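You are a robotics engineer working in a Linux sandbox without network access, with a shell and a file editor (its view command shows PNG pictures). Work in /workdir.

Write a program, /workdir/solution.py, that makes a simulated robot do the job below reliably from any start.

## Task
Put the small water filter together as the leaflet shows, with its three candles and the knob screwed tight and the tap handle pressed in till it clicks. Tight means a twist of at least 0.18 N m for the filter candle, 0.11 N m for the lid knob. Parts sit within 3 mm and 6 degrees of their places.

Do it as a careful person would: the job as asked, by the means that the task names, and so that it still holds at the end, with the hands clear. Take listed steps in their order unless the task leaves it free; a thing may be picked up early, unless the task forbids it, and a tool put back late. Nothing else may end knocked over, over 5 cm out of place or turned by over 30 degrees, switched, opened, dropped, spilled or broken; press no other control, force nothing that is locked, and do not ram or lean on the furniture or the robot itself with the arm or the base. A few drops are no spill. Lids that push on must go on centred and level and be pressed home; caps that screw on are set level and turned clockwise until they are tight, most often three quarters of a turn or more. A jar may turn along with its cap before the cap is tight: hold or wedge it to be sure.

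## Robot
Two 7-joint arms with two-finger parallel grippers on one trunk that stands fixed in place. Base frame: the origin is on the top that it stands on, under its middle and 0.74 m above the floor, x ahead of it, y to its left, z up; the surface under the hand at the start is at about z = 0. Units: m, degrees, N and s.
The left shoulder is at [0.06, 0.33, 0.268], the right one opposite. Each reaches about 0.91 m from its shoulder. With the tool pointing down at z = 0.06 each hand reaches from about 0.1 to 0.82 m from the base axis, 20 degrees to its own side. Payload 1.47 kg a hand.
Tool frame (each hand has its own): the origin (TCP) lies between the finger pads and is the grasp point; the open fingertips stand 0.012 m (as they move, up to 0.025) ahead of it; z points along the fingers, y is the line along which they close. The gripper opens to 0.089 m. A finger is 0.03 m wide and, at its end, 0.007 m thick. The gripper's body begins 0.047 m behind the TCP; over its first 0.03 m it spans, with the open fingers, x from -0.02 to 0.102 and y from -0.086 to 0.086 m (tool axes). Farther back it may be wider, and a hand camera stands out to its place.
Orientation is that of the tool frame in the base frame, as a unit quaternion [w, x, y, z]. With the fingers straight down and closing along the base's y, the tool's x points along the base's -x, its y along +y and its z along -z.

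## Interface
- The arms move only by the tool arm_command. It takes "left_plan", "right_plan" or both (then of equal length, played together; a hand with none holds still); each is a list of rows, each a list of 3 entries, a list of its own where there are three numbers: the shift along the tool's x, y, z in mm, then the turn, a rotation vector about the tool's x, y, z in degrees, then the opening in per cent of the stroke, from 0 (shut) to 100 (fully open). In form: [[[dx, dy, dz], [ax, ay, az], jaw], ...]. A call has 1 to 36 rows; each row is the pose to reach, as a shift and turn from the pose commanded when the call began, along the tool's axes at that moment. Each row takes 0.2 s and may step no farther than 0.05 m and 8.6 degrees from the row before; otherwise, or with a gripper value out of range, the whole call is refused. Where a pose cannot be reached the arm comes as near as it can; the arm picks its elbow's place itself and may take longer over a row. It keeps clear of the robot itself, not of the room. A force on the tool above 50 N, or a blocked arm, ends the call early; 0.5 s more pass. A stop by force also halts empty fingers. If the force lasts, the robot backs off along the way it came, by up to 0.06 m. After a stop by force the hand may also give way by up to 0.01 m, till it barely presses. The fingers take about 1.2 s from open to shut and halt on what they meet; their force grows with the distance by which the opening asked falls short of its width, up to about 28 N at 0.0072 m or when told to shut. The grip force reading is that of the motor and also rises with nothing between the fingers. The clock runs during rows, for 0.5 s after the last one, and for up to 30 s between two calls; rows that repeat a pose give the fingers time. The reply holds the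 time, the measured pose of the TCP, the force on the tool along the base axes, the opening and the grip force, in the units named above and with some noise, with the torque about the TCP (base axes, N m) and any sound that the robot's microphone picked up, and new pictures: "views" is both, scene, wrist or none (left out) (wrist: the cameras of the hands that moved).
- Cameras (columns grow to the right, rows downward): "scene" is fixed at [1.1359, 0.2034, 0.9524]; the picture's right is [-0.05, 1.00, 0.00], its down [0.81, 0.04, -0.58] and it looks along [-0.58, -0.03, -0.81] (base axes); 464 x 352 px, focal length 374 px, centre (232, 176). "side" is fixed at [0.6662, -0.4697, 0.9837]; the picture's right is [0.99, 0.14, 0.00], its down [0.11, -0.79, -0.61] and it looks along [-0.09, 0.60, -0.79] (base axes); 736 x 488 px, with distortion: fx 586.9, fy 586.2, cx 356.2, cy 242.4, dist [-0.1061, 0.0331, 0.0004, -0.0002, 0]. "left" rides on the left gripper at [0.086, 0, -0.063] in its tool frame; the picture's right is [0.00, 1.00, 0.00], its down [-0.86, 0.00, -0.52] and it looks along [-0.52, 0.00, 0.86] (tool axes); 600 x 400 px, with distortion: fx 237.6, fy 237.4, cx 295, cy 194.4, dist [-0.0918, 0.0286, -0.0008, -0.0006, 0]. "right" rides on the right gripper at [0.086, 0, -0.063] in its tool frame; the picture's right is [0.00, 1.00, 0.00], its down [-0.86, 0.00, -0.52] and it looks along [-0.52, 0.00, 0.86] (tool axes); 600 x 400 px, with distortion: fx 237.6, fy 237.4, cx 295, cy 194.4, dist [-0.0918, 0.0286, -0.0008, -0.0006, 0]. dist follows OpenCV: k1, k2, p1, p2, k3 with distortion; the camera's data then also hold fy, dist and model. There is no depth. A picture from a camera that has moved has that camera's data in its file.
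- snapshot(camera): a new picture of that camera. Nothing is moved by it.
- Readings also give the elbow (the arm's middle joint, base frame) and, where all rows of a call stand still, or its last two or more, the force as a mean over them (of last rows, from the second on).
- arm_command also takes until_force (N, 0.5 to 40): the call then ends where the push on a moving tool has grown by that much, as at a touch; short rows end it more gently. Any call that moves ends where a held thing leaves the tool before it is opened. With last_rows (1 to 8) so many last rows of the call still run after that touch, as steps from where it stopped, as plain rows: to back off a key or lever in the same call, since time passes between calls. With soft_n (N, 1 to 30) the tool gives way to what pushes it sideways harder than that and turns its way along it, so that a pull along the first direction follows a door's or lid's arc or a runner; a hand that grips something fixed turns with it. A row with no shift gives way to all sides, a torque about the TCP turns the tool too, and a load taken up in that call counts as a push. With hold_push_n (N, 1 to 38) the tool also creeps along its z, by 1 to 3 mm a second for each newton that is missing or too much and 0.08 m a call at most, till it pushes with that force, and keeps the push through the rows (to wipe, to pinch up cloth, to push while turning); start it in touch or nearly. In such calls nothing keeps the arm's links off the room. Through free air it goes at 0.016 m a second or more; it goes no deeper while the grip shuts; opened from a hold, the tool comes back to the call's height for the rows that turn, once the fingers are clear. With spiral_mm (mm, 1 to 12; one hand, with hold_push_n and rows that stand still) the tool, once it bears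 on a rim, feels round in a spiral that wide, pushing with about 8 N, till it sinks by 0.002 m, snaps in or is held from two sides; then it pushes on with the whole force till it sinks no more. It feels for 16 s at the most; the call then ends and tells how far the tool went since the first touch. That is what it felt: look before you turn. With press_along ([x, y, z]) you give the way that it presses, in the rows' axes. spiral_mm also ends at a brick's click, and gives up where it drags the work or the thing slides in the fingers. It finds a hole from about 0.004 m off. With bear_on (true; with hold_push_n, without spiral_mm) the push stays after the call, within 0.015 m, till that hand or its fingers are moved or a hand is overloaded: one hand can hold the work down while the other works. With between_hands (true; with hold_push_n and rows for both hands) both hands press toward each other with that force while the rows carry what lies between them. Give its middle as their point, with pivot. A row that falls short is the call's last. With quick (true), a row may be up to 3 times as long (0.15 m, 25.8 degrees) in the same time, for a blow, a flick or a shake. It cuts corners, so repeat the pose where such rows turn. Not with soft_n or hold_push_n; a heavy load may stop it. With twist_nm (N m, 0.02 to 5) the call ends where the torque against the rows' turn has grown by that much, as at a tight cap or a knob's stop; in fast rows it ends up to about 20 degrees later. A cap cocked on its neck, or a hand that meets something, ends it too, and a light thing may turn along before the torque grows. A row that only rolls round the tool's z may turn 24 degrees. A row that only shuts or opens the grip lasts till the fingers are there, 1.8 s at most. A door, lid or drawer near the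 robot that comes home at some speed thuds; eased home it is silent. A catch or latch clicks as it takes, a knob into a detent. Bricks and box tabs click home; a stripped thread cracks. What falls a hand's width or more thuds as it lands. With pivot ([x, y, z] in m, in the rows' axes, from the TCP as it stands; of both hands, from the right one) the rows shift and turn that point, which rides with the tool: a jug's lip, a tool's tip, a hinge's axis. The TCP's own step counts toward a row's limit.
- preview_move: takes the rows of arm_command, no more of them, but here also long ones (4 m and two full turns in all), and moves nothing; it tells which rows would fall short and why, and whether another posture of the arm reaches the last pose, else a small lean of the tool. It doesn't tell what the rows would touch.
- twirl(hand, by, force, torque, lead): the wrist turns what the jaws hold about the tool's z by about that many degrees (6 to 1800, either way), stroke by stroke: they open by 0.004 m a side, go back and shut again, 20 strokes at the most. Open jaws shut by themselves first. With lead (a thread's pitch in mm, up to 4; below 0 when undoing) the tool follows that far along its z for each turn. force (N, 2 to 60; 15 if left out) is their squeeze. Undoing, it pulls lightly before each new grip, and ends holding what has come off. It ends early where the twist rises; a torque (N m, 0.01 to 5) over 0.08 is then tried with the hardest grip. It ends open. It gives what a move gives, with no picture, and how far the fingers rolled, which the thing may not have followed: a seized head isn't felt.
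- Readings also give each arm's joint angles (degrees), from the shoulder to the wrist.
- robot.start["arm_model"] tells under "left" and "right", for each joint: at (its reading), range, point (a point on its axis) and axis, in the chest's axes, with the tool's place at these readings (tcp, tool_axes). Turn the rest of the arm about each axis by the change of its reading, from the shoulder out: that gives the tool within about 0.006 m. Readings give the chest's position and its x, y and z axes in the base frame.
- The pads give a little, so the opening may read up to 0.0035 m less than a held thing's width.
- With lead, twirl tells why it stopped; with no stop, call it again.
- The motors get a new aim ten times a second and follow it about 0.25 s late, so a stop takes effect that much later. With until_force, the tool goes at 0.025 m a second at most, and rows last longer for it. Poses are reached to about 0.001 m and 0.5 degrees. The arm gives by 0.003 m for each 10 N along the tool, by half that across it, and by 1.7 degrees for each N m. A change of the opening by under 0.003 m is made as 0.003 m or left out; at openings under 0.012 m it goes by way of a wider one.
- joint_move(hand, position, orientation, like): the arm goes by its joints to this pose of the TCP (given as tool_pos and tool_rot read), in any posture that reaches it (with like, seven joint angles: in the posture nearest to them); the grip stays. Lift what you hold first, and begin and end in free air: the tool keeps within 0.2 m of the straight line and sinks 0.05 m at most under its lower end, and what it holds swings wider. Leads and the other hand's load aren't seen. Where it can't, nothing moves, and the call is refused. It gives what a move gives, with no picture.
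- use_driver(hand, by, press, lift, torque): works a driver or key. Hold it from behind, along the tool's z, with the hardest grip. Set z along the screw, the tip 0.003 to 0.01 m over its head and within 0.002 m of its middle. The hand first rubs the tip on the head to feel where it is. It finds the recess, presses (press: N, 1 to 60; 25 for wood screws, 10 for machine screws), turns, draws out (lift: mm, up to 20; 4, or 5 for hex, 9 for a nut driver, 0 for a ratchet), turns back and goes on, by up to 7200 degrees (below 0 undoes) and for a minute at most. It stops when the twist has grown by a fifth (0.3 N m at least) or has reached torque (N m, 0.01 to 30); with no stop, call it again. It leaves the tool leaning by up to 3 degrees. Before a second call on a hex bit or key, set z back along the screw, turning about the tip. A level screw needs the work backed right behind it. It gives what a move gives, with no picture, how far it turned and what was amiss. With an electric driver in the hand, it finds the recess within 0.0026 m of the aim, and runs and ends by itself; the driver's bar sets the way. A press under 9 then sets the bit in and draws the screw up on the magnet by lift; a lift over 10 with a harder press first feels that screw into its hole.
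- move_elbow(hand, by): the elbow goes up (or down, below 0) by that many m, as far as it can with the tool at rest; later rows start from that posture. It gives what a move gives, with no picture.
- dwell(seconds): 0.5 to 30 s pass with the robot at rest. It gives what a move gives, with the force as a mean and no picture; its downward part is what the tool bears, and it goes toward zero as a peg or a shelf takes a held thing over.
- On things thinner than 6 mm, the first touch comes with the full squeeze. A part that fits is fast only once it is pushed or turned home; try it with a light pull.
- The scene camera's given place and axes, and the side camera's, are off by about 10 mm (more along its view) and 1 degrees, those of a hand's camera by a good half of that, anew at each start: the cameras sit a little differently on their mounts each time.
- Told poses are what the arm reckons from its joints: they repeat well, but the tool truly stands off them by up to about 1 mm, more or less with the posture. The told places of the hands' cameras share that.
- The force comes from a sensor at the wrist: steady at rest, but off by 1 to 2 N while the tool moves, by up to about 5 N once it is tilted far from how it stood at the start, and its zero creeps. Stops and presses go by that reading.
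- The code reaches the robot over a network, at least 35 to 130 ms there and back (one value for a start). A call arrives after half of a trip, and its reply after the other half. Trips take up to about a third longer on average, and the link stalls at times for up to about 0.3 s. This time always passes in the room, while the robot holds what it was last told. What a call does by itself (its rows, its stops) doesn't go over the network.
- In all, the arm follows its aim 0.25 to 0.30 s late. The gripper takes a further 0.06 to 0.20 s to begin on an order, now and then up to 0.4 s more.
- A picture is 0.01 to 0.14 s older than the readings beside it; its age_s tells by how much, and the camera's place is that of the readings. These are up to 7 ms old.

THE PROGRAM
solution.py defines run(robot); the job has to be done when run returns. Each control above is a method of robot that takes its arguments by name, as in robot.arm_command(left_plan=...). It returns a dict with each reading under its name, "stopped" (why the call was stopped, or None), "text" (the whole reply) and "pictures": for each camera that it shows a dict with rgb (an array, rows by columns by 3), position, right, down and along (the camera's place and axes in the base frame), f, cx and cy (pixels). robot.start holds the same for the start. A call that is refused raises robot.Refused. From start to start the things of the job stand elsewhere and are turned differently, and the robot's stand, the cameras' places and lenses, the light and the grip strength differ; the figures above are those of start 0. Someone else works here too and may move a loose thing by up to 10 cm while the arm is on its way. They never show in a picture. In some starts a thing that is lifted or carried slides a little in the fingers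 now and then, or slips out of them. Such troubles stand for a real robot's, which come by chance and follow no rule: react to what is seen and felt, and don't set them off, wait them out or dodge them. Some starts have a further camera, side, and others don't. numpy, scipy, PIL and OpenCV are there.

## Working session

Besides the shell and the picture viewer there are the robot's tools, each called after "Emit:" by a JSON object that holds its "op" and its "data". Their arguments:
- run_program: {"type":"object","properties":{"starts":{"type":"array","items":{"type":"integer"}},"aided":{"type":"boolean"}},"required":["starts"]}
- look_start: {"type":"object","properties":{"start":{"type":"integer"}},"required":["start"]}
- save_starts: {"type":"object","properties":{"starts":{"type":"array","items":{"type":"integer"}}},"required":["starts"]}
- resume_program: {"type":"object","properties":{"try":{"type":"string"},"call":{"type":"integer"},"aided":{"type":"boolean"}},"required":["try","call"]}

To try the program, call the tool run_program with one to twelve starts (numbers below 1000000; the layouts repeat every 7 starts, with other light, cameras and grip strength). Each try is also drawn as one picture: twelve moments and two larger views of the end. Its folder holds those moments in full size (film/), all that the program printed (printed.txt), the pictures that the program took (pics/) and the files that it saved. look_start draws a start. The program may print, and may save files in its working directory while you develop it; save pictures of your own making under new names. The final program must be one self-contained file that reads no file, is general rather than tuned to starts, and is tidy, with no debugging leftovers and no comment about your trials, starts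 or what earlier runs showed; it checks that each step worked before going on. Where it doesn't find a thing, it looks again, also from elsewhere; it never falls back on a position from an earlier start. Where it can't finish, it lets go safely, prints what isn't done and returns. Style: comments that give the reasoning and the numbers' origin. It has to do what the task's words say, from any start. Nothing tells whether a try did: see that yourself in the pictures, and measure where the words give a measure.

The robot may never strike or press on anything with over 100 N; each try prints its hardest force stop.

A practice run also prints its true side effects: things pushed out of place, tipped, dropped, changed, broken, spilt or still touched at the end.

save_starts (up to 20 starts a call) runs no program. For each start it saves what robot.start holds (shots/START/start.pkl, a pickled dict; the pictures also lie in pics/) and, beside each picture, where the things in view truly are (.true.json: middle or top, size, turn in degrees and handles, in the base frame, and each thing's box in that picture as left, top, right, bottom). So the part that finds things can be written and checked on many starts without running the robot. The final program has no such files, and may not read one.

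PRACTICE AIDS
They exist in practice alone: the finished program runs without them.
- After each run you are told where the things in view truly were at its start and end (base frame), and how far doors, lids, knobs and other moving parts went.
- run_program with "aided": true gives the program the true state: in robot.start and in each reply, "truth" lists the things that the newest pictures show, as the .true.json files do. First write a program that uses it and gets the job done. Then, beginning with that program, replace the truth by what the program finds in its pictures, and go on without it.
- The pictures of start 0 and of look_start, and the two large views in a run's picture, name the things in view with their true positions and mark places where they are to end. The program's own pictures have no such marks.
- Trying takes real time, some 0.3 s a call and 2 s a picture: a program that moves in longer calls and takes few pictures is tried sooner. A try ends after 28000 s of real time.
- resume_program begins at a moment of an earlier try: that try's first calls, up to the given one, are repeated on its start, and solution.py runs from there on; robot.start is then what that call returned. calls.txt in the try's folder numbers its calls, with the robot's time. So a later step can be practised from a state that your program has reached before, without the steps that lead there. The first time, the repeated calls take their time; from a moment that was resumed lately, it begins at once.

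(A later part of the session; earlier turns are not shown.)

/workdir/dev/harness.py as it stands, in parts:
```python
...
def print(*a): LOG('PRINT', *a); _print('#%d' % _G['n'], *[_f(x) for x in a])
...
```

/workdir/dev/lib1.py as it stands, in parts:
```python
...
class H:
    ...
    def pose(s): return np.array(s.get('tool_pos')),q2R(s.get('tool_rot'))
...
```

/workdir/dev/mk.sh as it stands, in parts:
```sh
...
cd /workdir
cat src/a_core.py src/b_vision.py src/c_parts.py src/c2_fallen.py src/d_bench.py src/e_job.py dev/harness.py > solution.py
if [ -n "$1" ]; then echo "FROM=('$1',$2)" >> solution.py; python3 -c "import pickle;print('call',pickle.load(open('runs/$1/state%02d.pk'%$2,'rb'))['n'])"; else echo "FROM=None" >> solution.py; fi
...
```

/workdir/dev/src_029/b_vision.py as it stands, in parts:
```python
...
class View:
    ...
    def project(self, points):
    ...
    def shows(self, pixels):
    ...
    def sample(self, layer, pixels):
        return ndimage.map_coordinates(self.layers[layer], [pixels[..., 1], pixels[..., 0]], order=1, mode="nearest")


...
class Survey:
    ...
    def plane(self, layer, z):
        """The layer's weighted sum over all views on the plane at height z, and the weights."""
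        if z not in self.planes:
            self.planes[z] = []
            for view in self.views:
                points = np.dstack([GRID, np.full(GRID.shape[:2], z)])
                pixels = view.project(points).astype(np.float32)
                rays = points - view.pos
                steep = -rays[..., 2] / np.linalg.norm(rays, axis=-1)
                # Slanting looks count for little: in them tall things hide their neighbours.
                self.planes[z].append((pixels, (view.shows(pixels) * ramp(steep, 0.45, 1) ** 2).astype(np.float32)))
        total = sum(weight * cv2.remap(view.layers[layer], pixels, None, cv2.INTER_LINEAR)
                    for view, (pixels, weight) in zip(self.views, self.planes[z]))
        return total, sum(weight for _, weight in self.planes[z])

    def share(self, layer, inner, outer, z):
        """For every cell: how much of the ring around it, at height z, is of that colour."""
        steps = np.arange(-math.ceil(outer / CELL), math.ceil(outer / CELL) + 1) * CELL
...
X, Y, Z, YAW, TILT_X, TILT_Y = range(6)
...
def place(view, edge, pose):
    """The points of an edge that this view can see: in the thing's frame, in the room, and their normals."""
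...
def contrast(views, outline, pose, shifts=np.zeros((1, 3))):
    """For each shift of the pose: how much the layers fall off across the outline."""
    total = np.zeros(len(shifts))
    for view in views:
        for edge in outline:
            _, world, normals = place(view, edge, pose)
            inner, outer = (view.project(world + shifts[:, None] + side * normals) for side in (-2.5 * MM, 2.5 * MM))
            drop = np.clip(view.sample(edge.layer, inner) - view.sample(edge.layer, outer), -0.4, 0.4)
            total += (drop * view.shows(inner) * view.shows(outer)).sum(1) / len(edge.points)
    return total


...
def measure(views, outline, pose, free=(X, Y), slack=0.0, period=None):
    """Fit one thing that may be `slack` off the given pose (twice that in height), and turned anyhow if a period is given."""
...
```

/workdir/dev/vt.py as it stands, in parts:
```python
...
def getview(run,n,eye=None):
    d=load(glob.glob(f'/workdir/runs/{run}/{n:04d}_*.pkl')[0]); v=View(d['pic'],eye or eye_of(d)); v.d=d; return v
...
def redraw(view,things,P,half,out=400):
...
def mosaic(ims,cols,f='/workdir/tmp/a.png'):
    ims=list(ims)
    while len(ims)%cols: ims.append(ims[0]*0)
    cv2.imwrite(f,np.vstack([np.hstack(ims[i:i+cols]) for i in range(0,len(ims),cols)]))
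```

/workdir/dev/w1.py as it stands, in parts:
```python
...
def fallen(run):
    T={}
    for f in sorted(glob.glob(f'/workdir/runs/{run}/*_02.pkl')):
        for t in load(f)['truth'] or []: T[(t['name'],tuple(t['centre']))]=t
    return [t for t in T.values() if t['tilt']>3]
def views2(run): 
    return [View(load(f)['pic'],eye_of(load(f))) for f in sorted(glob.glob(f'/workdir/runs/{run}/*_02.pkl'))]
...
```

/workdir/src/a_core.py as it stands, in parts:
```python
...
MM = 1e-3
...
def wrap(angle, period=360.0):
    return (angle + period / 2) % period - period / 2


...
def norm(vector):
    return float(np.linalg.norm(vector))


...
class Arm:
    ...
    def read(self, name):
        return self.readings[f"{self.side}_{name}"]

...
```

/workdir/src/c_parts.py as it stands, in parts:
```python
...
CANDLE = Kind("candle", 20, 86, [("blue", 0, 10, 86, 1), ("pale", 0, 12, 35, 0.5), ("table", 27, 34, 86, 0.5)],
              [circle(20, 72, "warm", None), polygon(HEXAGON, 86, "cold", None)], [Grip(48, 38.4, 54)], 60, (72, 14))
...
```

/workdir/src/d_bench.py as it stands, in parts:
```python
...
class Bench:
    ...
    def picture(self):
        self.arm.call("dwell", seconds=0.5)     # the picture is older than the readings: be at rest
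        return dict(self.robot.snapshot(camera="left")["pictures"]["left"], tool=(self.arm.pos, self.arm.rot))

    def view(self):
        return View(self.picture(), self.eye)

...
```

```bash
cd /workdir; ls runs | tail -8; head -30 runs/031_start16/log.txt | cut -c1-220; echo; sed -n '/^#7[0-9] /,/^#92 /p' runs/031_start16/moves.txt | cut -c1-200
```

```text
030_start1
030_start3
030_start4
030_start5
031_start14
031_start16
031_start17
031_start18
#0 t0 ===== 0 the first look round
#33 t50 found [('chamber', [274.0, -118.0], -1), ('gasket', [164.0, 91.0], -1), ('plate', [619.0, 286.0], -1), ('lid', [749.0, 156.0], -1), ('strainer', [165.0, 91.0], -1), ('cartridge', [672.0, 511.0], -1), ('candle', [
#62 t106 ===== 1 the tap handle
#72 t120 check tank 1 [ 0.1  -0.17  0.  ] [319.9   0.    0. ]
#77 t126 check tap 1 [ 0.13 -0.54  0.  ] [319.9   0.    0. ]
#82 t133 pick handle 1 [0.53 0.31] [493.1 140.4   0.  145.2   0.    0. ]
#88 t140 PRINT the tap handle: the fingers met something beside the handle
#122 t184 stray handle 0.75 [492.5 140.5] 4
#122 t184 lie handle [(0, 0.6), (1, 0.57), (0, 0.52), (110, 0.41), (180, 0.56)] [492.7 140.7  24. ] [228.6  -0. ]
#122 t184 stray handle 0.56 [786.5 404.6] 2
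#122 t184 lie handle [(0, 0.33), (11, 0.48), (3, 0.51), (110, 0.32), (180, 0.32)] [759.1 397.1  72.1] [372.7   3.1]
#122 t184 stray handle 0.47 [591.9 457.5] 4
#122 t184 lie handle [(-2, 0.3), (0, 0.48), (-6, 0.48), (110, 0.25), (180, 0.26)] [607.8 438.7  71.5] [264.2  -5.9]
#122 t184 found [('chamber', [274.0, -118.0], -1), ('gasket', [163.0, 92.0], -1), ('plate', [620.0, 286.0], -1), ('lid', [749.0, 156.0], -1), ('strainer', [166.0, 91.0], -1), ('cartridge', [672.0, 511.0], -1), ('candle',
#131 t213 check tank 0.99 [-0.22  0.41  0.  ] [319.7   0.    0. ]
#136 t218 check tap 1 [ 0.15 -0.53  0.  ] [319.7   0.    0. ]
#151 t240 lie handle [(4, 0.77), (6, 0.73), (6, 0.69), (109, 0.51), (175, 0.65)] [493.  140.7  19.4] [235.6   3.7]
#156 t247 pick handle 1 [ 0.38 -0.56] [493.4 140.2   0.  144.8   0.    0. ]
#160 t253 PRINT the tap handle: the fingers met something beside the handle
#194 t297 stray handle 0.83 [492.9 140. ] 4
#194 t297 lie handle [(0, 0.63), (1, 0.59), (0, 0.55), (109, 0.39), (179, 0.57)] [492.6 140.5  22.8] [231.    0.5]
#194 t297 stray handle 0.55 [767.3 409.7] 4
#194 t297 lie handle [(-6, 0.18), (-1, 0.2), (-2, 0.23), (110, 0.17), (182, 0.16)] [763.4 407.4  51.2] [201.4  -2.3]
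#194 t297 stray handle 0.49 [587.2 463.8] 4
#194 t297 lie handle [(-2, 0.31), (-1, 0.33), (-1, 0.47), (110, 0.29), (180, 0.3)] [603.6 440.4  70.8] [251.2  -1.4]
#194 t297 found [('chamber', [274.0, -117.0], -1), ('gasket', [163.0, 91.0], -1), ('plate', [620.0, 286.0], -1), ('lid', [749.0, 155.0], -1), ('strainer', [166.0, 91.0], -1), ('cartridge', [672.0, 511.0], -1), ('candle',
#203 t323 check tank 0.88 [0.09 0.22 0.  ] [319.6   0.    0. ]
#208 t328 check tap 1 [ 0.74 -0.5   0.  ] [319.6   0.    0. ]
#223 t351 lie handle [(1, 0.78), (1, 0.74), (3, 0.71), (110, 0.49), (176, 0.68)] [492.4 140.5  20.6] [234.1   1.4]
#226 t356 pick handle 1 [ 0.57 -0.09] [492.9 140.4   0.  145.6   0.    0. ]

#70 t119.2 arm_command l  [366.7  46.6 262. ] o88.8 g0.0 F[0.1, 0.1, -0.3] M[-0.01, 0.02, -0.01] j7 61.9  
#71 t120.2 dwell l  [366.7  46.6 262.3] o88.8 g0.0 F[0.3, 0.0, 0.1] M[0.0, 0.04, 0.01] j7 61.9  
#73 t121.3 arm_command l  [366.7  46.9 315. ] o88.8 g0.0 F[0.1, 0.3, -0.6] M[-0.04, 0.04, 0.01] j7 62.4  
#74 t123.5 joint_move l  [429.4  29.4 314.7] o88.8 g0.1 F[0.2, -0.1, 0.0] M[0.01, 0.03, 0.0] j7 -1.1  
#75 t125.0 arm_command l  [430.2  28.2 167.4] o88.8 g0.1 F[0.3, 0.0, 0.2] M[0.01, 0.03, 0.0] j7 -1.1  
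#76 t126.1 dwell l  [429.9  28.4 167.6] o88.8 g0.1 F[0.3, 0.0, 0.0] M[0.0, 0.04, 0.0] j7 -1.1  
#78 t127.8 arm_command l  [429.2  29.1 314.7] o88.8 g0.1 F[0.3, -0.1, -0.2] M[0.01, 0.04, 0.0] j7 -0.5  
#79 t130.3 joint_move l  [451.5  78.7 315. ] o88.8 g0.0 F[0.1, -0.2, 0.0] M[0.03, 0.02, 0.01] j7 88.8  
#80 t131.9 arm_command l  [450.4  78.8 166.3] o47.7 g0.0 F[0.2, -0.1, 0.3] M[0.01, 0.02, 0.01] j7 89.0  
#81 t132.9 dwell l  [450.4  78.8 166.4] o47.7 g0.0 F[0.3, 0.0, 0.1] M[0.01, 0.05, 0.0] j7 89.0  
#83 t134.3 arm_command l  [492.8 140.4 166.6] o47.7 g0.1 F[0.2, -0.1, 0.0] M[0.02, 0.04, 0.0] j7 78.3  
#84 t135.4 arm_command l  [493.6 140.7  70.3] o47.7 g0.1 F[0.4, 0.0, 0.1] M[0.0, 0.05, 0.0] j7 77.9  
#85 t136.5 dwell l  [493.4 140.7  70.5] o47.7 g0.0 F[0.1, 0.1, -0.1] M[0.0, 0.03, 0.01] j7 77.9  
#86 t137.3 arm_command l  [493.5 140.6  70.4] o47.7 g0.1 F[0.2, 0.0, 0.0] M[0.0, 0.03, 0.0] j7 77.9  
#87 t138.0 arm_command l  [492.6 139.4  71.3] o47.7 g0.0 F[0.2, 0.0, 0.0] M[0.0, 0.03, 0.0] j7 78.1  
#88 t139.7 arm_command l {'until_force': 4} [493.1 141.   53.5] o47.7 g0.0 F[0.4, 0.4, 0.9] M[-0.07, 0.09, -0.01] j7 77.5 stopped in row 1 (left hand): UF 
#89 t140.8 dwell l  [493.  140.7  53.5] o47.7 g0.2 F[0.4, 0.2, 0.6] M[-0.02, 0.08, -0.01] j7 77.6  
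#91 t141.9 dwell l  [493.  140.7  53.5] o47.7 g0.0 F[0.3, 0.1, 0.5] M[-0.02, 0.06, 0.0] j7 77.6  
#92 t144.0 arm_command l  [493.3 141.3 314.4] o47.7 g0.1 F[0.2, -0.2, -0.2] M[0.03, 0.05, 0.0] j7 78.8  
```

```bash
cd /workdir; grep -n -B8 -A12 "PRINT" runs/031_start14/log.txt | cut -c1-260; echo; grep -n -B8 -A12 "PRINT" runs/031_start17/log.txt | cut -c1-220
```

```text
45-#256 t372 seal pushed [-1.4  0.3  6. ] [ 0.8 -0.6 10. ]
46-#257 t373 seal pushed [-2.   1.   1.7] [ 1.1 -0.6  9.5]
47-#258 t374 seal pushed [-2.   0.8  0.3] [ 0.7  0.8 14.1]
48-#259 t375 seal pushed [-2.   0.8  0.2] [-1.7  1.  21.6]
49-#262 t378 ===== 5 seal 2
50-#267 t384 check plate 1 [-2.1  0.9  0. ] [24.8  0.   0. ]
51-#267 t384 check stud 1 [-0.13  0.19  0.  ] [0. 0. 0.]
52-#272 t392 pick seal 1 [0.51 0.4 ] [594.  -22.7   0.   -9.    0.    0. ]
53:#278 t400 PRINT seal 2: the fingers did not close on the seal as they should
54-#312 t447 stray seal 1 [613.3  32.9] 4
55-#312 t447 lie seal [(2, 0.81), (5, 0.78), (7, 0.73), (86, 0.67)] [618.9  34.9   1.7] [332.3   2.3]
56-#312 t447 stray seal 0.78 [645.7  10.8] 4
57-#312 t447 lie seal [(2, 0.82), (7, 0.79), (11, 0.75), (97, 0.68)] [654.8  -0.3   3.3] [348.    1.9]
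58-#312 t447 stray seal 0.55 [647.4 -15. ] 4
59-#312 t447 lie seal [(1, 0.82), (8, 0.78), (1, 0.75), (83, 0.67)] [654.5  -0.2   3.9] [320.7   1. ]
60-#312 t447 found [('chamber', [350.0, -79.0], -1), ('gasket', [178.0, 12.0], -1), ('lid', [755.0, 163.0], -1), ('strainer', [178.0, 13.0], -1), ('candle', [449.0, 276.0], -1), ('candle', [684.0, 450.0], -1), ('candle', [632.0, 501.0], -1), ('seal', [654.0, -
61-#316 t462 check plate 1 [-0.18 -0.18  0.  ] [24.4  0.   0. ]
62-#316 t462 check stud 1 [-0.01 -0.34  0.  ] [0. 0. 0.]
63-#321 t471 pick seal 1 [-0.14  0.41] [654.   -0.3   0.   38.2   0.    0. ]
64-#330 t480    TRUTH held seal off [-0.05  0.23  0.  ] tool [-0.17 -0.17 -0.  ] tilt 0 yaw 139
65-#339 t493    TRUTH over seal off [ 0.54 -0.19  0.4 ] tool [-0.42  0.39 -0.4 ] tilt 0 yaw -72

78-#358 t470 check stud 1 [-0.13 -0.07  0.  ] [0. 0. 0.]
79-#363 t475 pick candle 1 [0.29 0.42] [431.8 272.8   0.   25.1   0.    0. ]
80-#372 t485    TRUTH held candle off [-0.79 -0.14 -0.  ] tool [-0.78  0.2   0.  ] tilt 0 yaw -35
81-#378 t494    TRUTH over candle off [-1.1  0.4 -0.1] tool [-1.1 -0.4  0.1] tilt 0 yaw -29
82-#379 t495 touch stopped in row 1 (left hand): UF [0.53 0.09 0.3 ]
83-#381 t499 started [463.2 108.6 222.8] [ 2.5 -1.2  3.8] [-0.02  0.06  0.02]
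84-#387 t507 check candle 0.58 [-0.6   0.53  0.  ] [-11.2   0.    0. ]
85-#390 t513 regrip 60 0.0272 [463.3 109.8 250.1] [ 1.6 -0.1  0.7] [-0.03 -0.02  0.  ]
86:#392 t515 PRINT candle 1: the fingers did not close on the part to be turned
87-#426 t559 stray lid 0.98 [808.7 240.2] 4
88-#426 t559 lie lid [(1, 0.98), (1, 0.94), (1, 0.91), (-1, 0.95)] [808.7 240.4   8.4] [336.5   0.8]
89-#426 t559 found [('chamber', [386.0, -156.0], -1), ('gasket', [223.0, 29.0], -1), ('strainer', [221.0, 29.0], -1), ('candle', [721.0, 360.0], -1), ('candle', [571.0, 444.0], -1), ('knob', [509.0, 246.0], -1), ('lid', 
90-#429 t571 check candle 1 [0.37 0.05 0.  ] [30.9  0.   0. ]
91-#432 t576 regrip 59.88 0.024 [464.8 108.8 250.2] [-0.6 -1.1  0.9] [-0.02  0.    0.03]
92-#434 t581 stroke None [465.3 110.5 248.9] [1.8 1.  8. ] [0.06 0.21 0.03]
93-#439 t588 regrip 299.7 0.024 [464.2 109.1 250. ] [0.1 0.4 0.5] [-0.04 -0.02  0.  ]
94-#441 t593 stroke None [463.9 108.9 248.5] [ 2.2 -0.6  9.2] [0.1  0.25 0.03]
95-#446 t600 regrip 539.6 0.024 [463.7 109.2 248.2] [0.  0.2 0.6] [-0.05 -0.02  0.01]
96-#448 t605 stroke None [463.6 109.2 247. ] [-1.4  0.7  9.2] [-0.25 -0.08  0.03]
97-#453 t612 regrip 779.7 0.024 [463.3 109.2 247.4] [-1.  -0.2  1.2] [-0.01 -0.03 -0.01]
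98-#455 t617 stroke None [463.2 108.5 246. ] [-1.  -0.2  8.1] [-0.22  0.19  0.01]
```

```bash
cd /workdir; cat dev/vt.py | head -40; ls runs/031_start17/*.pkl | sed -n 28,50p | xargs -n1 basename | tr '\n' ' '; grep -h "check candle\|check knob" runs/031_start1[478]/log.txt runs/028_start[17]/log.txt| cut -c1-120
```

```text
import glob,pickle,time,sys,os
exec(''.join(open(f'/workdir/src/{n}.py').read() for n in ('a_core','b_vision','c_parts')))
np.set_printoptions(precision=2,suppress=True,linewidth=200)
def load(f): return pickle.load(open(f,'rb'))
def eye_of(d):
    e=Eye.__new__(Eye); vars(e).update(d['eye']); return e
def getview(run,n,eye=None):
    d=load(glob.glob(f'/workdir/runs/{run}/{n:04d}_*.pkl')[0]); v=View(d['pic'],eye or eye_of(d)); v.d=d; return v
def state_eye(run,k=1): return eye_of(load(f'/workdir/runs/{run}/state{k:02d}.pk'))
def survey_views(run):
    e=state_eye(run); return [View(load(f)['pic'],e) for f in sorted(glob.glob(f'/workdir/runs/{run}/*_00.pkl'))]
def truth(d):
    T={}
    for f in glob.glob(f'/workdir/runs/{d}/*_00.pkl'):
        for t in load(f)['truth'] or []: T[(t['name'],tuple(t['centre']))]=t
    return list(T.values())
def redraw(view,things,P,half,out=400):
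    u=view.project(np.array(P,float)); s=out/(2*half); M=np.array([[s,0,out/2-s*u[0]],[0,s,out/2-s*u[1]]])
    im=cv2.warpAffine(view.picture['rgb'][...,::-1],M,(out,out),flags=cv2.INTER_CUBIC); im=np.clip(255*(im/255.)**0.8*1.2,0,255).astype('uint8')
    for outline,pose in things:
        for e in outline:
            pts,at,g,n=trace(view,e,np.array(pose,float),2*MM)
            for q in at*s+M[:,2]: cv2.circle(im,(int(q[0]*16),int(q[1]*16)),28,(255,0,255),-1,cv2.LINE_AA,4)
            _,w,_=place(view,e,np.array(pose,float))
            for q in view.project(w)*s+M[:,2]: cv2.circle(im,(int(q[0]*16),int(q[1]*16)),16,(0,255,255),-1,cv2.LINE_AA,4)
    return im
def mosaic(ims,cols,f='/workdir/tmp/a.png'):
    ims=list(ims)
    while len(ims)%cols: ims.append(ims[0]*0)
    cv2.imwrite(f,np.vstack([np.hstack(ims[i:i+cols]) for i in range(0,len(ims),cols)]))
0170_02.pkl 0175_02.pkl 0180_03.pkl 0185_03.pkl 0190_03.pkl 0198_03held.pkl 0206_03over.pkl 0213_03.pkl 0218_03.pkl 0221_04.pkl 0226_04.pkl 0235_04held.pkl 0243_04over.pkl 0267_05.pkl 0272_05.pkl 0281_05held.pkl 0290_05over.pkl 0314_06.pkl 0319_06.pkl 0328_06held.pkl 0336_06over.pkl 0358_07.pkl 0363_07.pkl #456 t648 check candle 1 [0.6  0.89 0.  ] [12.5  0.   0. ]
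#539 t774 check candle 1 [0.15 0.9  0.  ] [-22.8   0.    0. ]
#622 t903 check candle 1 [0.51 0.99 0.  ] [16.  0.  0.]
#680 t995 check candle 0.88 [ 0.1 -2.2  0. ] [7.1 0.  0. ]
#680 t995 check candle 1 [ 0.62 -0.02  0.  ] [30.7  0.   0. ]
#680 t995 check candle 0.57 [-1.3  0.5  0. ] [49.3  0.   0. ]
#838 t1199 check knob 0.77 [-0.08  0.24  0.  ] [25.8  0.   0. ]
#387 t507 check candle 0.58 [-0.6   0.53  0.  ] [-11.2   0.    0. ]
#429 t571 check candle 1 [0.37 0.05 0.  ] [30.9  0.   0. ]
#509 t696 check candle 1 [0.46 0.87 0.  ] [17.5  0.   0. ]
#594 t825 check candle 1 [0.1 0.6 0. ] [33.8  0.   0. ]
#651 t915 check candle 0.86 [ 0.07 -0.12  0.  ] [30.6  0.   0. ]
#651 t915 check candle 0.82 [ 0.4 -1.8  0. ] [11.4  0.   0. ]
#651 t915 check candle 0.86 [0.17 0.24 0.  ] [31.2  0.   0. ]
#667 t938 check candle 0.94 [ 0.8 -1.9  0. ] [26.5  0.   0. ]
#667 t938 check candle 0.75 [0.8  0.49 0.  ] [8.4 0.  0. ]
#667 t938 check candle 0.72 [-2.  -0.9  0. ] [28.6  0.   0. ]
#845 t1168 check knob 0.92 [0.58 0.83 0.  ] [-136.7    0.     0. ]
#382 t527 check candle 1 [-0.23  0.73  0.  ] [58.6  0.   0. ]
#465 t654 check candle 1 [ 0.07 -0.08  0.  ] [16.5  0.   0. ]
#548 t784 check candle 1 [0.09 0.03 0.  ] [12.1  0.   0. ]
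#606 t876 check candle 0.86 [ 1.5 -6.3  0. ] [-13.2   0.    0. ]
#606 t876 check candle 1 [2.9 1.  0. ] [8.5 0.  0. ]
#606 t876 check candle 1 [0.41 0.18 0.  ] [8.4 0.  0. ]
#622 t901 check candle 0.97 [-1.4  3.1  0. ] [-8.5  0.   0. ]
#622 t901 check candle 1 [-2.3 -1.8  0. ] [11.1  0.   0. ]
#622 t901 check candle 0.89 [ 2.7 -0.1  0. ] [11.6  0.   0. ]
#786 t1111 check knob 1 [0.21 0.83 0.  ] [-145.1    0.     0. ]
#378 t503 check candle 1 [0.21 0.43 0.  ] [24.2  0.   0. ]
#461 t627 check candle 1 [-0.13  0.47  0.  ] [-18.2   0.    0. ]
#541 t750 check candle 1 [-0.23  0.75  0.  ] [-23.   0.   0.]
#597 t837 check candle 1 [ 1.  -4.3  0. ] [15.1  0.   0. ]
#597 t837 check candle 0.86 [1.7 2.  0. ] [-11.4   0.    0. ]
#597 t837 check candle 1 [-0.17  0.91  0.  ] [31.1  0.   0. ]
#613 t860 check candle 0.78 [-0.4  1.5  0. ] [18.9  0.   0. ]
#613 t860 check candle 0.89 [-0.52 -0.48  0.  ] [35.8  0.   0. ]
#613 t860 check candle 0.86 [0.96 0.52 0.  ] [33.8  0.   0. ]
#772 t1057 check knob 1 [0.35 0.23 0.  ] [-60.3   0.    0. ]
#572 t764 check candle 1 [ 0.6 -1.2  0. ] [16.1  0.   0. ]
#655 t891 check candle 1 [-0.39  0.26  0.  ] [-22.4   0.    0. ]
#737 t1015 check candle 1 [ 0.63 -0.35  0.  ] [15.  0.  0.]
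#795 t1103 check candle 1 [-1.   0.2  0. ] [12.3  0.   0. ]
#795 t1103 check candle 1 [0.42 0.5  0.  ] [35.  0.  0.]
#795 t1103 check candle 1 [-0.3  1.2  0. ] [12.7  0.   0. ]
#956 t1303 check knob 1 [ 0.28 -0.2   0.  ] [-67.9   0.    0. ]
```

```bash
cd /workdir; cat > tmp/h1.py <<'E'
exec(open('/workdir/dev/vt.py').read())
ims=[]
v=getview('031_start17',387); pose=np.array([.4638,.1093,.152,-11.2,0,0])
print([(t['name'],t['centre'],t['yaw'],t['tilt']) for t in v.d['truth'] if 'filter candle' in t['name']])
ims.append(redraw(v,[(CANDLE.outline[-1:],pose)],[*pose[:2],.238],35))
for y in range(0,60,4): print(y, round(contrast([v],CANDLE.outline[-1:],[*pose[:3],y,0,0],np.array([(x,yy,0) for x in np.arange(-4,5,2)*MM for yy in np.arange(-4,5,2)*MM])).max(),3), round(contrast([v],CANDLE.outline[-1:],[*pose[:3],y,0,0],np.array([(x,yy,0) for x in np.arange(-4,5,1)*MM for yy in np.arange(-4,5,1)*MM])).max(),3))
v=getview('031_start17',429); pose=np.array([.4642,.1093,.152,30.9,0,0])
ims.append(redraw(v,[(CANDLE.outline[-1:],pose)],[*pose[:2],.238],35))
mosaic(ims,2)
E
python3 tmp/h1.py; grep "plate off" runs/031_start1[478]/log.txt runs/028*/log.txt
```

```text
[('filter candle', [0.57, 0.446, 0.043], 156.0, 0), ('filter candle', [0.721, 0.36, 0.043], 161.0, 0), ('filter candle', [0.463, 0.109, 0.195], -89.0, 0)]
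0 0.4 0.4
4 0.4 0.4
8 0.4 0.4
12 0.333 0.333
16 0.333 0.333
20 0.333 0.333
24 0.333 0.333
28 0.333 0.333
32 0.333 0.333
36 0.333 0.333
40 0.333 0.333
44 0.333 0.333
48 0.333 0.333
52 0.4 0.4
56 0.4 0.4
runs/031_start14/log.txt:#196 t293    TRUTH held plate off [ 0.23 -0.28 -0.  ] tool [0.29 0.21 0.  ] tilt 0 yaw 135
runs/031_start14/log.txt:#204 t303    TRUTH over plate off [0.37 0.34 0.4 ] tool [-0.37 -0.34 -0.4 ] tilt 0 yaw 55
runs/031_start14/log.txt:#680 t995 plate off -2.566
runs/031_start17/log.txt:#198 t280    TRUTH held plate off [-0.3  1.1 -0. ] tool [-0.57 -1.    0.  ] tilt 0 yaw 134
runs/031_start17/log.txt:#206 t290    TRUTH over plate off [ 0.21  0.06 -0.2 ] tool [-0.06 -0.21  0.2 ] tilt 0 yaw 59
runs/031_start17/log.txt:#651 t915 plate off 3.372
runs/031_start17/log.txt:#667 t938 plate off 0.449
runs/031_start18/log.txt:#194 t290    TRUTH held plate off [ 0.69  0.3  -0.  ] tool [ 0.58 -0.47  0.  ] tilt 0 yaw 135
runs/031_start18/log.txt:#202 t300    TRUTH over plate off [ 0.01  0.24 -0.1 ] tool [-0.23  0.02  0.1 ] tilt 0 yaw 53
runs/031_start18/log.txt:#606 t876 plate off -5.206
runs/031_start18/log.txt:#622 t901 plate off -0.3964
runs/028_start1/log.txt:#190 t272    TRUTH held plate off [-0.23  0.19  0.  ] tool [-0.27 -0.12  0.  ] tilt 0 yaw 135
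runs/028_start1/log.txt:#198 t281    TRUTH over plate off [-0.3  1.1  0.3] tool [-1.1  0.2 -0.3] tilt 0 yaw 67
runs/028_start1/log.txt:#597 t837 plate off -3.645
runs/028_start1/log.txt:#613 t860 plate off -1.757
runs/028_start6/log.txt:#226 t300    TRUTH held plate off [-0.75 -0.48  0.  ] tool [-0.6   0.66 -0.  ] tilt 0 yaw 135
runs/028_start6/log.txt:#234 t311    TRUTH over plate off [ 0.24 -0.12  0.1 ] tool [ 0.17 -0.21 -0.1 ] tilt 0 yaw 72
runs/028_start6/log.txt:#680 t918 plate off -0.7842
runs/028_start7/log.txt:#388 t538    TRUTH held plate off [0.   0.69 0.  ] tool [-0.18 -0.67  0.  ] tilt 0 yaw 135
runs/028_start7/log.txt:#396 t548    TRUTH over plate off [ 0.2 -0.3 -2.4] tool [ 0.2 -0.2  2.4] tilt 0 yaw 55
runs/028_start7/log.txt:#795 t1103 plate off -2.626
```

View /workdir/tmp/a.png

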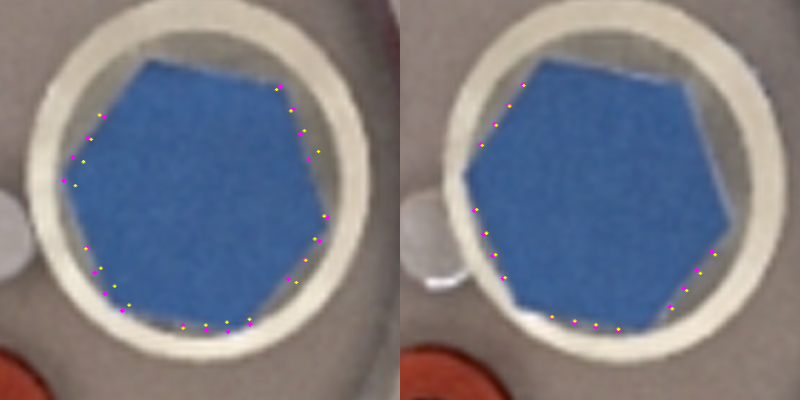

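```bash
cd /workdir; python3 - <<'E'
s=open('src/b_vision.py').read()
old=s[s.index("            _, world, normals = place(view, edge, pose)\n            inner, outer"):s.index("    return total\n\n\ndef trace")]
new='''            _, world, normals = place(view, edge, pose)
            for gap in (1.2 * MM, 2.5 * MM):
                inner, outer = (view.project(world + shifts[:, None] + side * normals) for side in (-gap, gap))
                drop = np.clip(view.sample(edge.layer, inner) - view.sample(edge.layer, outer), -0.6, 0.6)
                total += (drop * view.shows(inner) * view.shows(outer)).sum(1) / max(len(world), len(edge.points) / 3)
'''
s=s.replace(old,new); open('src/b_vision.py','w').write(s)
E
cat > tmp/h2.py <<'E'
exec(open('/workdir/dev/vt.py').read())
import re
rng=np.random.default_rng(0)
for run in ['031_start14','031_start17','031_start18','028_start1','028_start7','028_start6']:
    out=[]
    ns=sorted({int(l[1:].split()[0]) for l in open(f'/workdir/runs/{run}/log.txt') if 'check candle' in l})
    allf=sorted(glob.glob(f'/workdir/runs/{run}/0*.pkl'))
    for n in ns:
        v=getview(run,n); step=glob.glob(f'/workdir/runs/{run}/{n:04d}_*.pkl')[0][-6:-4]
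        views=[v]
        if step=='10':
            i=[k for k,f in enumerate(allf) if f'/{n:04d}_' in f][0]; views.append(getview(run,int(os.path.basename(allf[i-1])[:4])))
        T=[t for t in v.d['truth'] if t['name']=='filter candle' and t['centre'][2]>.15]
        if step!='10': T=[max(T,key=lambda t:t['centre'][2])]
        for t in T:
            p,s=measure(views,CANDLE.outline[-1:],[*(np.array(t['centre'][:2])+rng.normal(0,.0012,2)),t['centre'][2]-.043,0,0,0],(X,Y,YAW),4*MM,60)
            out.append((step,round(wrap(p[YAW]-t['yaw'],60)),round(s,2)))
    print(run,out)
E
python3 tmp/h2.py
```

```text
031_start14 [('07', 0, np.float64(1.0)), ('08', -1, np.float64(1.0)), ('09', 0, np.float64(1.0)), ('10', 0, np.float64(0.67)), ('10', 1, np.float64(1.0)), ('10', 0, np.float64(0.88))]
031_start17 [('07', 0, np.float64(1.0)), ('07', 0, np.float64(1.0)), ('08', -1, np.float64(1.0)), ('09', 0, np.float64(1.0)), ('10', -1, np.float64(0.82)), ('10', 0, np.float64(0.86)), ('10', 1, np.float64(0.86)), ('10', -1, np.float64(0.75)), ('10', 1, np.float64(0.72)), ('10', 0, np.float64(0.94))]
031_start18 [('07', -1, np.float64(1.0)), ('08', -1, np.float64(1.0)), ('09', 0, np.float64(1.0)), ('10', 0, np.float64(1.0)), ('10', 0, np.float64(1.0)), ('10', -2, np.float64(0.86)), ('10', -2, np.float64(1.0)), ('10', -1, np.float64(0.89)), ('10', -2, np.float64(0.97))]
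028_start1 [('07', 0, np.float64(1.0)), ('08', 0, np.float64(1.0)), ('09', 1, np.float64(1.0)), ('10', -1, np.float64(1.0)), ('10', 0, np.float64(1.0)), ('10', 0, np.float64(1.0)), ('10', 1, np.float64(0.86)), ('10', 0, np.float64(0.89)), ('10', 0, np.float64(0.78))]
028_start7 [('07', 0, np.float64(1.0)), ('08', 0, np.float64(1.0)), ('09', 0, np.float64(1.0)), ('10', 1, np.float64(1.0)), ('10', 0, np.float64(1.0)), ('10', 0, np.float64(1.0))]
028_start6 [('07', 3, np.float64(1.0)), ('08', -1, np.float64(1.0)), ('08', 0, np.float64(1.0)), ('09', 0, np.float64(1.0)), ('10', 1, np.float64(1.0)), ('10', 0, np.float64(1.0)), ('10', 0, np.float64(0.83))]
```

```bash
cd /workdir; cat dev/w1.py | head -30; grep -h "left the tool" runs/0[12]*/log.txt | cut -c1-150; for r in 030_start1 030_start5; do python3 dev/w4.py $r | cut -c1-230 | grep -v "^   lie"; done
```

```text
exec(open('/workdir/dev/vt.py').read())
def fallen(run):
    T={}
    for f in sorted(glob.glob(f'/workdir/runs/{run}/*_02.pkl')):
        for t in load(f)['truth'] or []: T[(t['name'],tuple(t['centre']))]=t
    return [t for t in T.values() if t['tilt']>3]
def views2(run): 
    return [View(load(f)['pic'],eye_of(load(f))) for f in sorted(glob.glob(f'/workdir/runs/{run}/*_02.pkl'))]
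if __name__=='__main__':
  ims=[]
  for s in (1,3,5):
    run=f'030_start{s}'; V=views2(run)
    for t in fallen(run):
        c=np.array(t['centre']); vs=sorted((v for v in V if v.shows(v.project(c))),key=lambda v:norm(v.pos[:2]-c[:2]))[:2]
        for v in vs:
            im=redraw(v,[],c,max(t['size'])*500+8,240); cv2.putText(im,f"{s} {t['name'][-7:]} {t['tilt']} {t['yaw']}",(2,14),0,.5,(0,255,255)); ims.append(im)
  mosaic(ims,6)
#255 t347 PRINT seal 2: stopped in row 3 (left hand): the held thing left the tool
#328 t450 PRINT seal 3: stopped in row 1 (left hand): the held thing left the tool
#311 t419 PRINT seal 3: stopped in row 2 (left hand): the held thing left the tool
#286 t396 PRINT the cartridge: stopped in row 5 (left hand): the held thing left the tool
   stray chamber 1.0 [  89.6 -194.3] 1
   stray chamber 1.0 [ 172.1 -185.7] 2
   stray chamber 0.9 [ 136.8 -250.2] 1
   stray plate 0.99 [615.5 276.6] 4
   stray cartridge 0.99 [652.3 385.9] 4
   stray cartridge 0.98 [493.8 148.7] 4
   stray cartridge 0.94 [787.5 517.4] 3
   stray candle 0.92 [499.6 147.3] 4
   stray candle 0.5 [761.9 397.1] 3
   stray candle 0.59 [513.  156.9] 4
   stray candle 0.5 [761.9 397.1] 3
   stray candle 0.4 [474. 149.] 4
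   stray seal 0.83 [639.3   8.4] 4
   stray seal 0.7 [571.4 140.8] 4
   stray seal 0.66 [584.1 117. ] 4
   stray knob 1.0 [592.7 171.9] 4
   stray knob 0.52 [63.2 62.8] 2
   stray knob 0.46 [66.6 31. ] 2
   stray handle 0.99 [538.6 176.9] 4
   stray handle 0.74 [804.1 426.5] 2
   stray handle 0.54 [487.9 183.3] 4
   found [('gasket', [138.0, 55.0], -1), ('lid', [729.0, 157.0], -1), ('strainer', [140.0, 55.0], -1), ('candle', [711.0, 356.0], -1), ('seal', [649.0, -3.0], -1), ('seal', [584.0, 132.0], -1), ('chamber', [184.0, -182.0], 0), ('p
030_start1 time 22.2867693901062
candle 90 273 [495.  131.6  29.1] lean 15 camera up False [ 21.8  19.4   0.  131.   31.4  26.7 -92.9] 3.3 0.0
knob 84 4 [599.3 173.3  29.6] lean 15 camera down 59 [14.6 42.5  0.  87.7  5.8 64.1 14.7] -3.1 0.0
the handle lies where it cannot be taken
[(106, [378.0, -146.0]), (103, [433.0, -146.0]), (87, [484.0, -119.0]), (85, [337.0, -109.0]), (77, [456.0, 276.0]), (74, [262.0, -39.0]), (73, [300.0, -73.0]), (71, [531.0, -91.0]), (71, [686.0, 516.0]), (63, [409.0, 244.0]), (62
   stray chamber 0.8 [351.1 -71.8] 4
   stray chamber 0.6 [ 401.3 -122.5] 4
   stray chamber 0.55 [ 329.9 -141.1] 4
   stray cartridge 0.99 [717.8 495.8] 4
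   stray cartridge 0.99 [606.2 399.9] 4
   stray cartridge 0.91 [707.  601.5] 4
   stray candle 0.99 [604.6 400.2] 4
   stray candle 0.73 [631.  336.8] 4
   stray candle 0.48 [605.2 333.8] 4
   stray candle 0.73 [631.  336.8] 4
   stray candle 0.56 [587.7 395.6] 4
   stray candle 0.48 [605.2 333.8] 4
   stray seal 1.0 [559.  -68.7] 4
   stray seal 0.81 [636.4 -21.6] 4
   stray seal 0.78 [585.4 118.2] 4
   stray knob 1.0 [638.3  64.5] 4
   stray knob 0.56 [63.  69.1] 2
   stray knob 0.55 [69.7 38.6] 2
   stray handle 0.99 [570.1 139.7] 4
   stray handle 0.47 [587.1 442.1] 4
   stray handle 0.42 [394.5 230.9] 4
   found [('gasket', [138.0, 70.0], -1), ('plate', [619.0, 285.0], -1), ('lid', [743.0, 141.0], -1), ('strainer', [140.0, 69.0], -1), ('candle', [561.0, 418.0], -1), ('seal', [648.0, -31.0], -1), ('seal', [598.0, 110.0], -1), ('ch
030_start5 time 28.312269926071167
candle 89 113 [609.5 394.4  30.3] lean 0 camera down False [ -6.7  31.7   0.  108.5   0.   39.8 -73.5] 5.3 0.0
candle 90 294 [644.5 314.8  29.7] lean 45 camera up 45 [ 14.9  61.3   0.   61.2 -33.5  89.5 138.5] 23.7 0.0
knob 86 5 [644.6  63.7  29.6] lean 15 camera down 61 [21.9 61.3  0.  54.3  6.6 78.  26.1] 12.0 0.0
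handle 110 73 [571.7 146.8  29.2] lean 15 camera down False [ 15.3  31.1   0.  110.1  22.8  41.6  70.7] 3.0 0.0
[(90, [445.0, 273.0]), (76, [396.0, 246.0]), (73, [470.0, 322.0]), (68, [497.0, -129.0]), (64, [484.0, 235.0]), (59, [710.0, 395.0]), (56, [516.0, 192.0]), (50, [493.0, 370.0]), (49, [367.0, 202.0]), (49, [266.0, 42.0]), (47, [628
```

```bash
cd /workdir; cat > tmp/f1.py <<'E'
exec(open('/workdir/dev/w1.py').read().split("if __name__")[0])
ims=[]
for s in (1,3,4,5):
    run=f'030_start{s}'; V=views2(run)
    print(run,[(t['name'][-9:],[round(c*1000) for c in t['centre']],t['tilt'],round(wrap(t['yaw']-90))) for t in fallen(run)])
    tot=0;W=0
    G=np.dstack([np.stack(np.meshgrid(np.arange(.25,.85,.0012),np.arange(-.15,.55,.0012),indexing='ij'),-1),np.full((500,584),.012)])
    for v in V:
        px=v.project(G).astype(np.float32); r=G-v.pos; st=-r[...,2]/np.linalg.norm(r,axis=-1)
        w=(v.shows(px)*st**40).astype(np.float32)[...,None]
        tot=tot+w*cv2.remap(v.picture['rgb'].astype(np.float32),px,None,cv2.INTER_LINEAR); W=W+w
    ims.append(np.clip(tot/(W+1e-30)*1.2,0,255).astype('uint8')[::-1,::-1,::-1])
mosaic(ims,2)
E
python3 tmp/f1.py
```

```text
030_start1 [('ndle seal', [467, 95, 14], 90, -149), ('ap handle', [538, 181, 11], 110, 100), ('er candle', [494, 140, 20], 90, -86), ('lid knob', [593, 173, 16], 84, -179)]
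030_start3 [('r chamber', [471, -144, 67], 90, -148), ('ap handle', [561, 109, 11], 110, 6), ('er candle', [511, 441, 19], 90, -88), ('er candle', [526, 175, 20], 90, -19), ('lid knob', [452, 310, 11], 180, -138)]
030_start4 []
030_start5 [('ap handle', [568, 135, 11], 110, 71), ('er candle', [606, 402, 20], 90, 114), ('lid knob', [639, 63, 14], 39, -72)]
```

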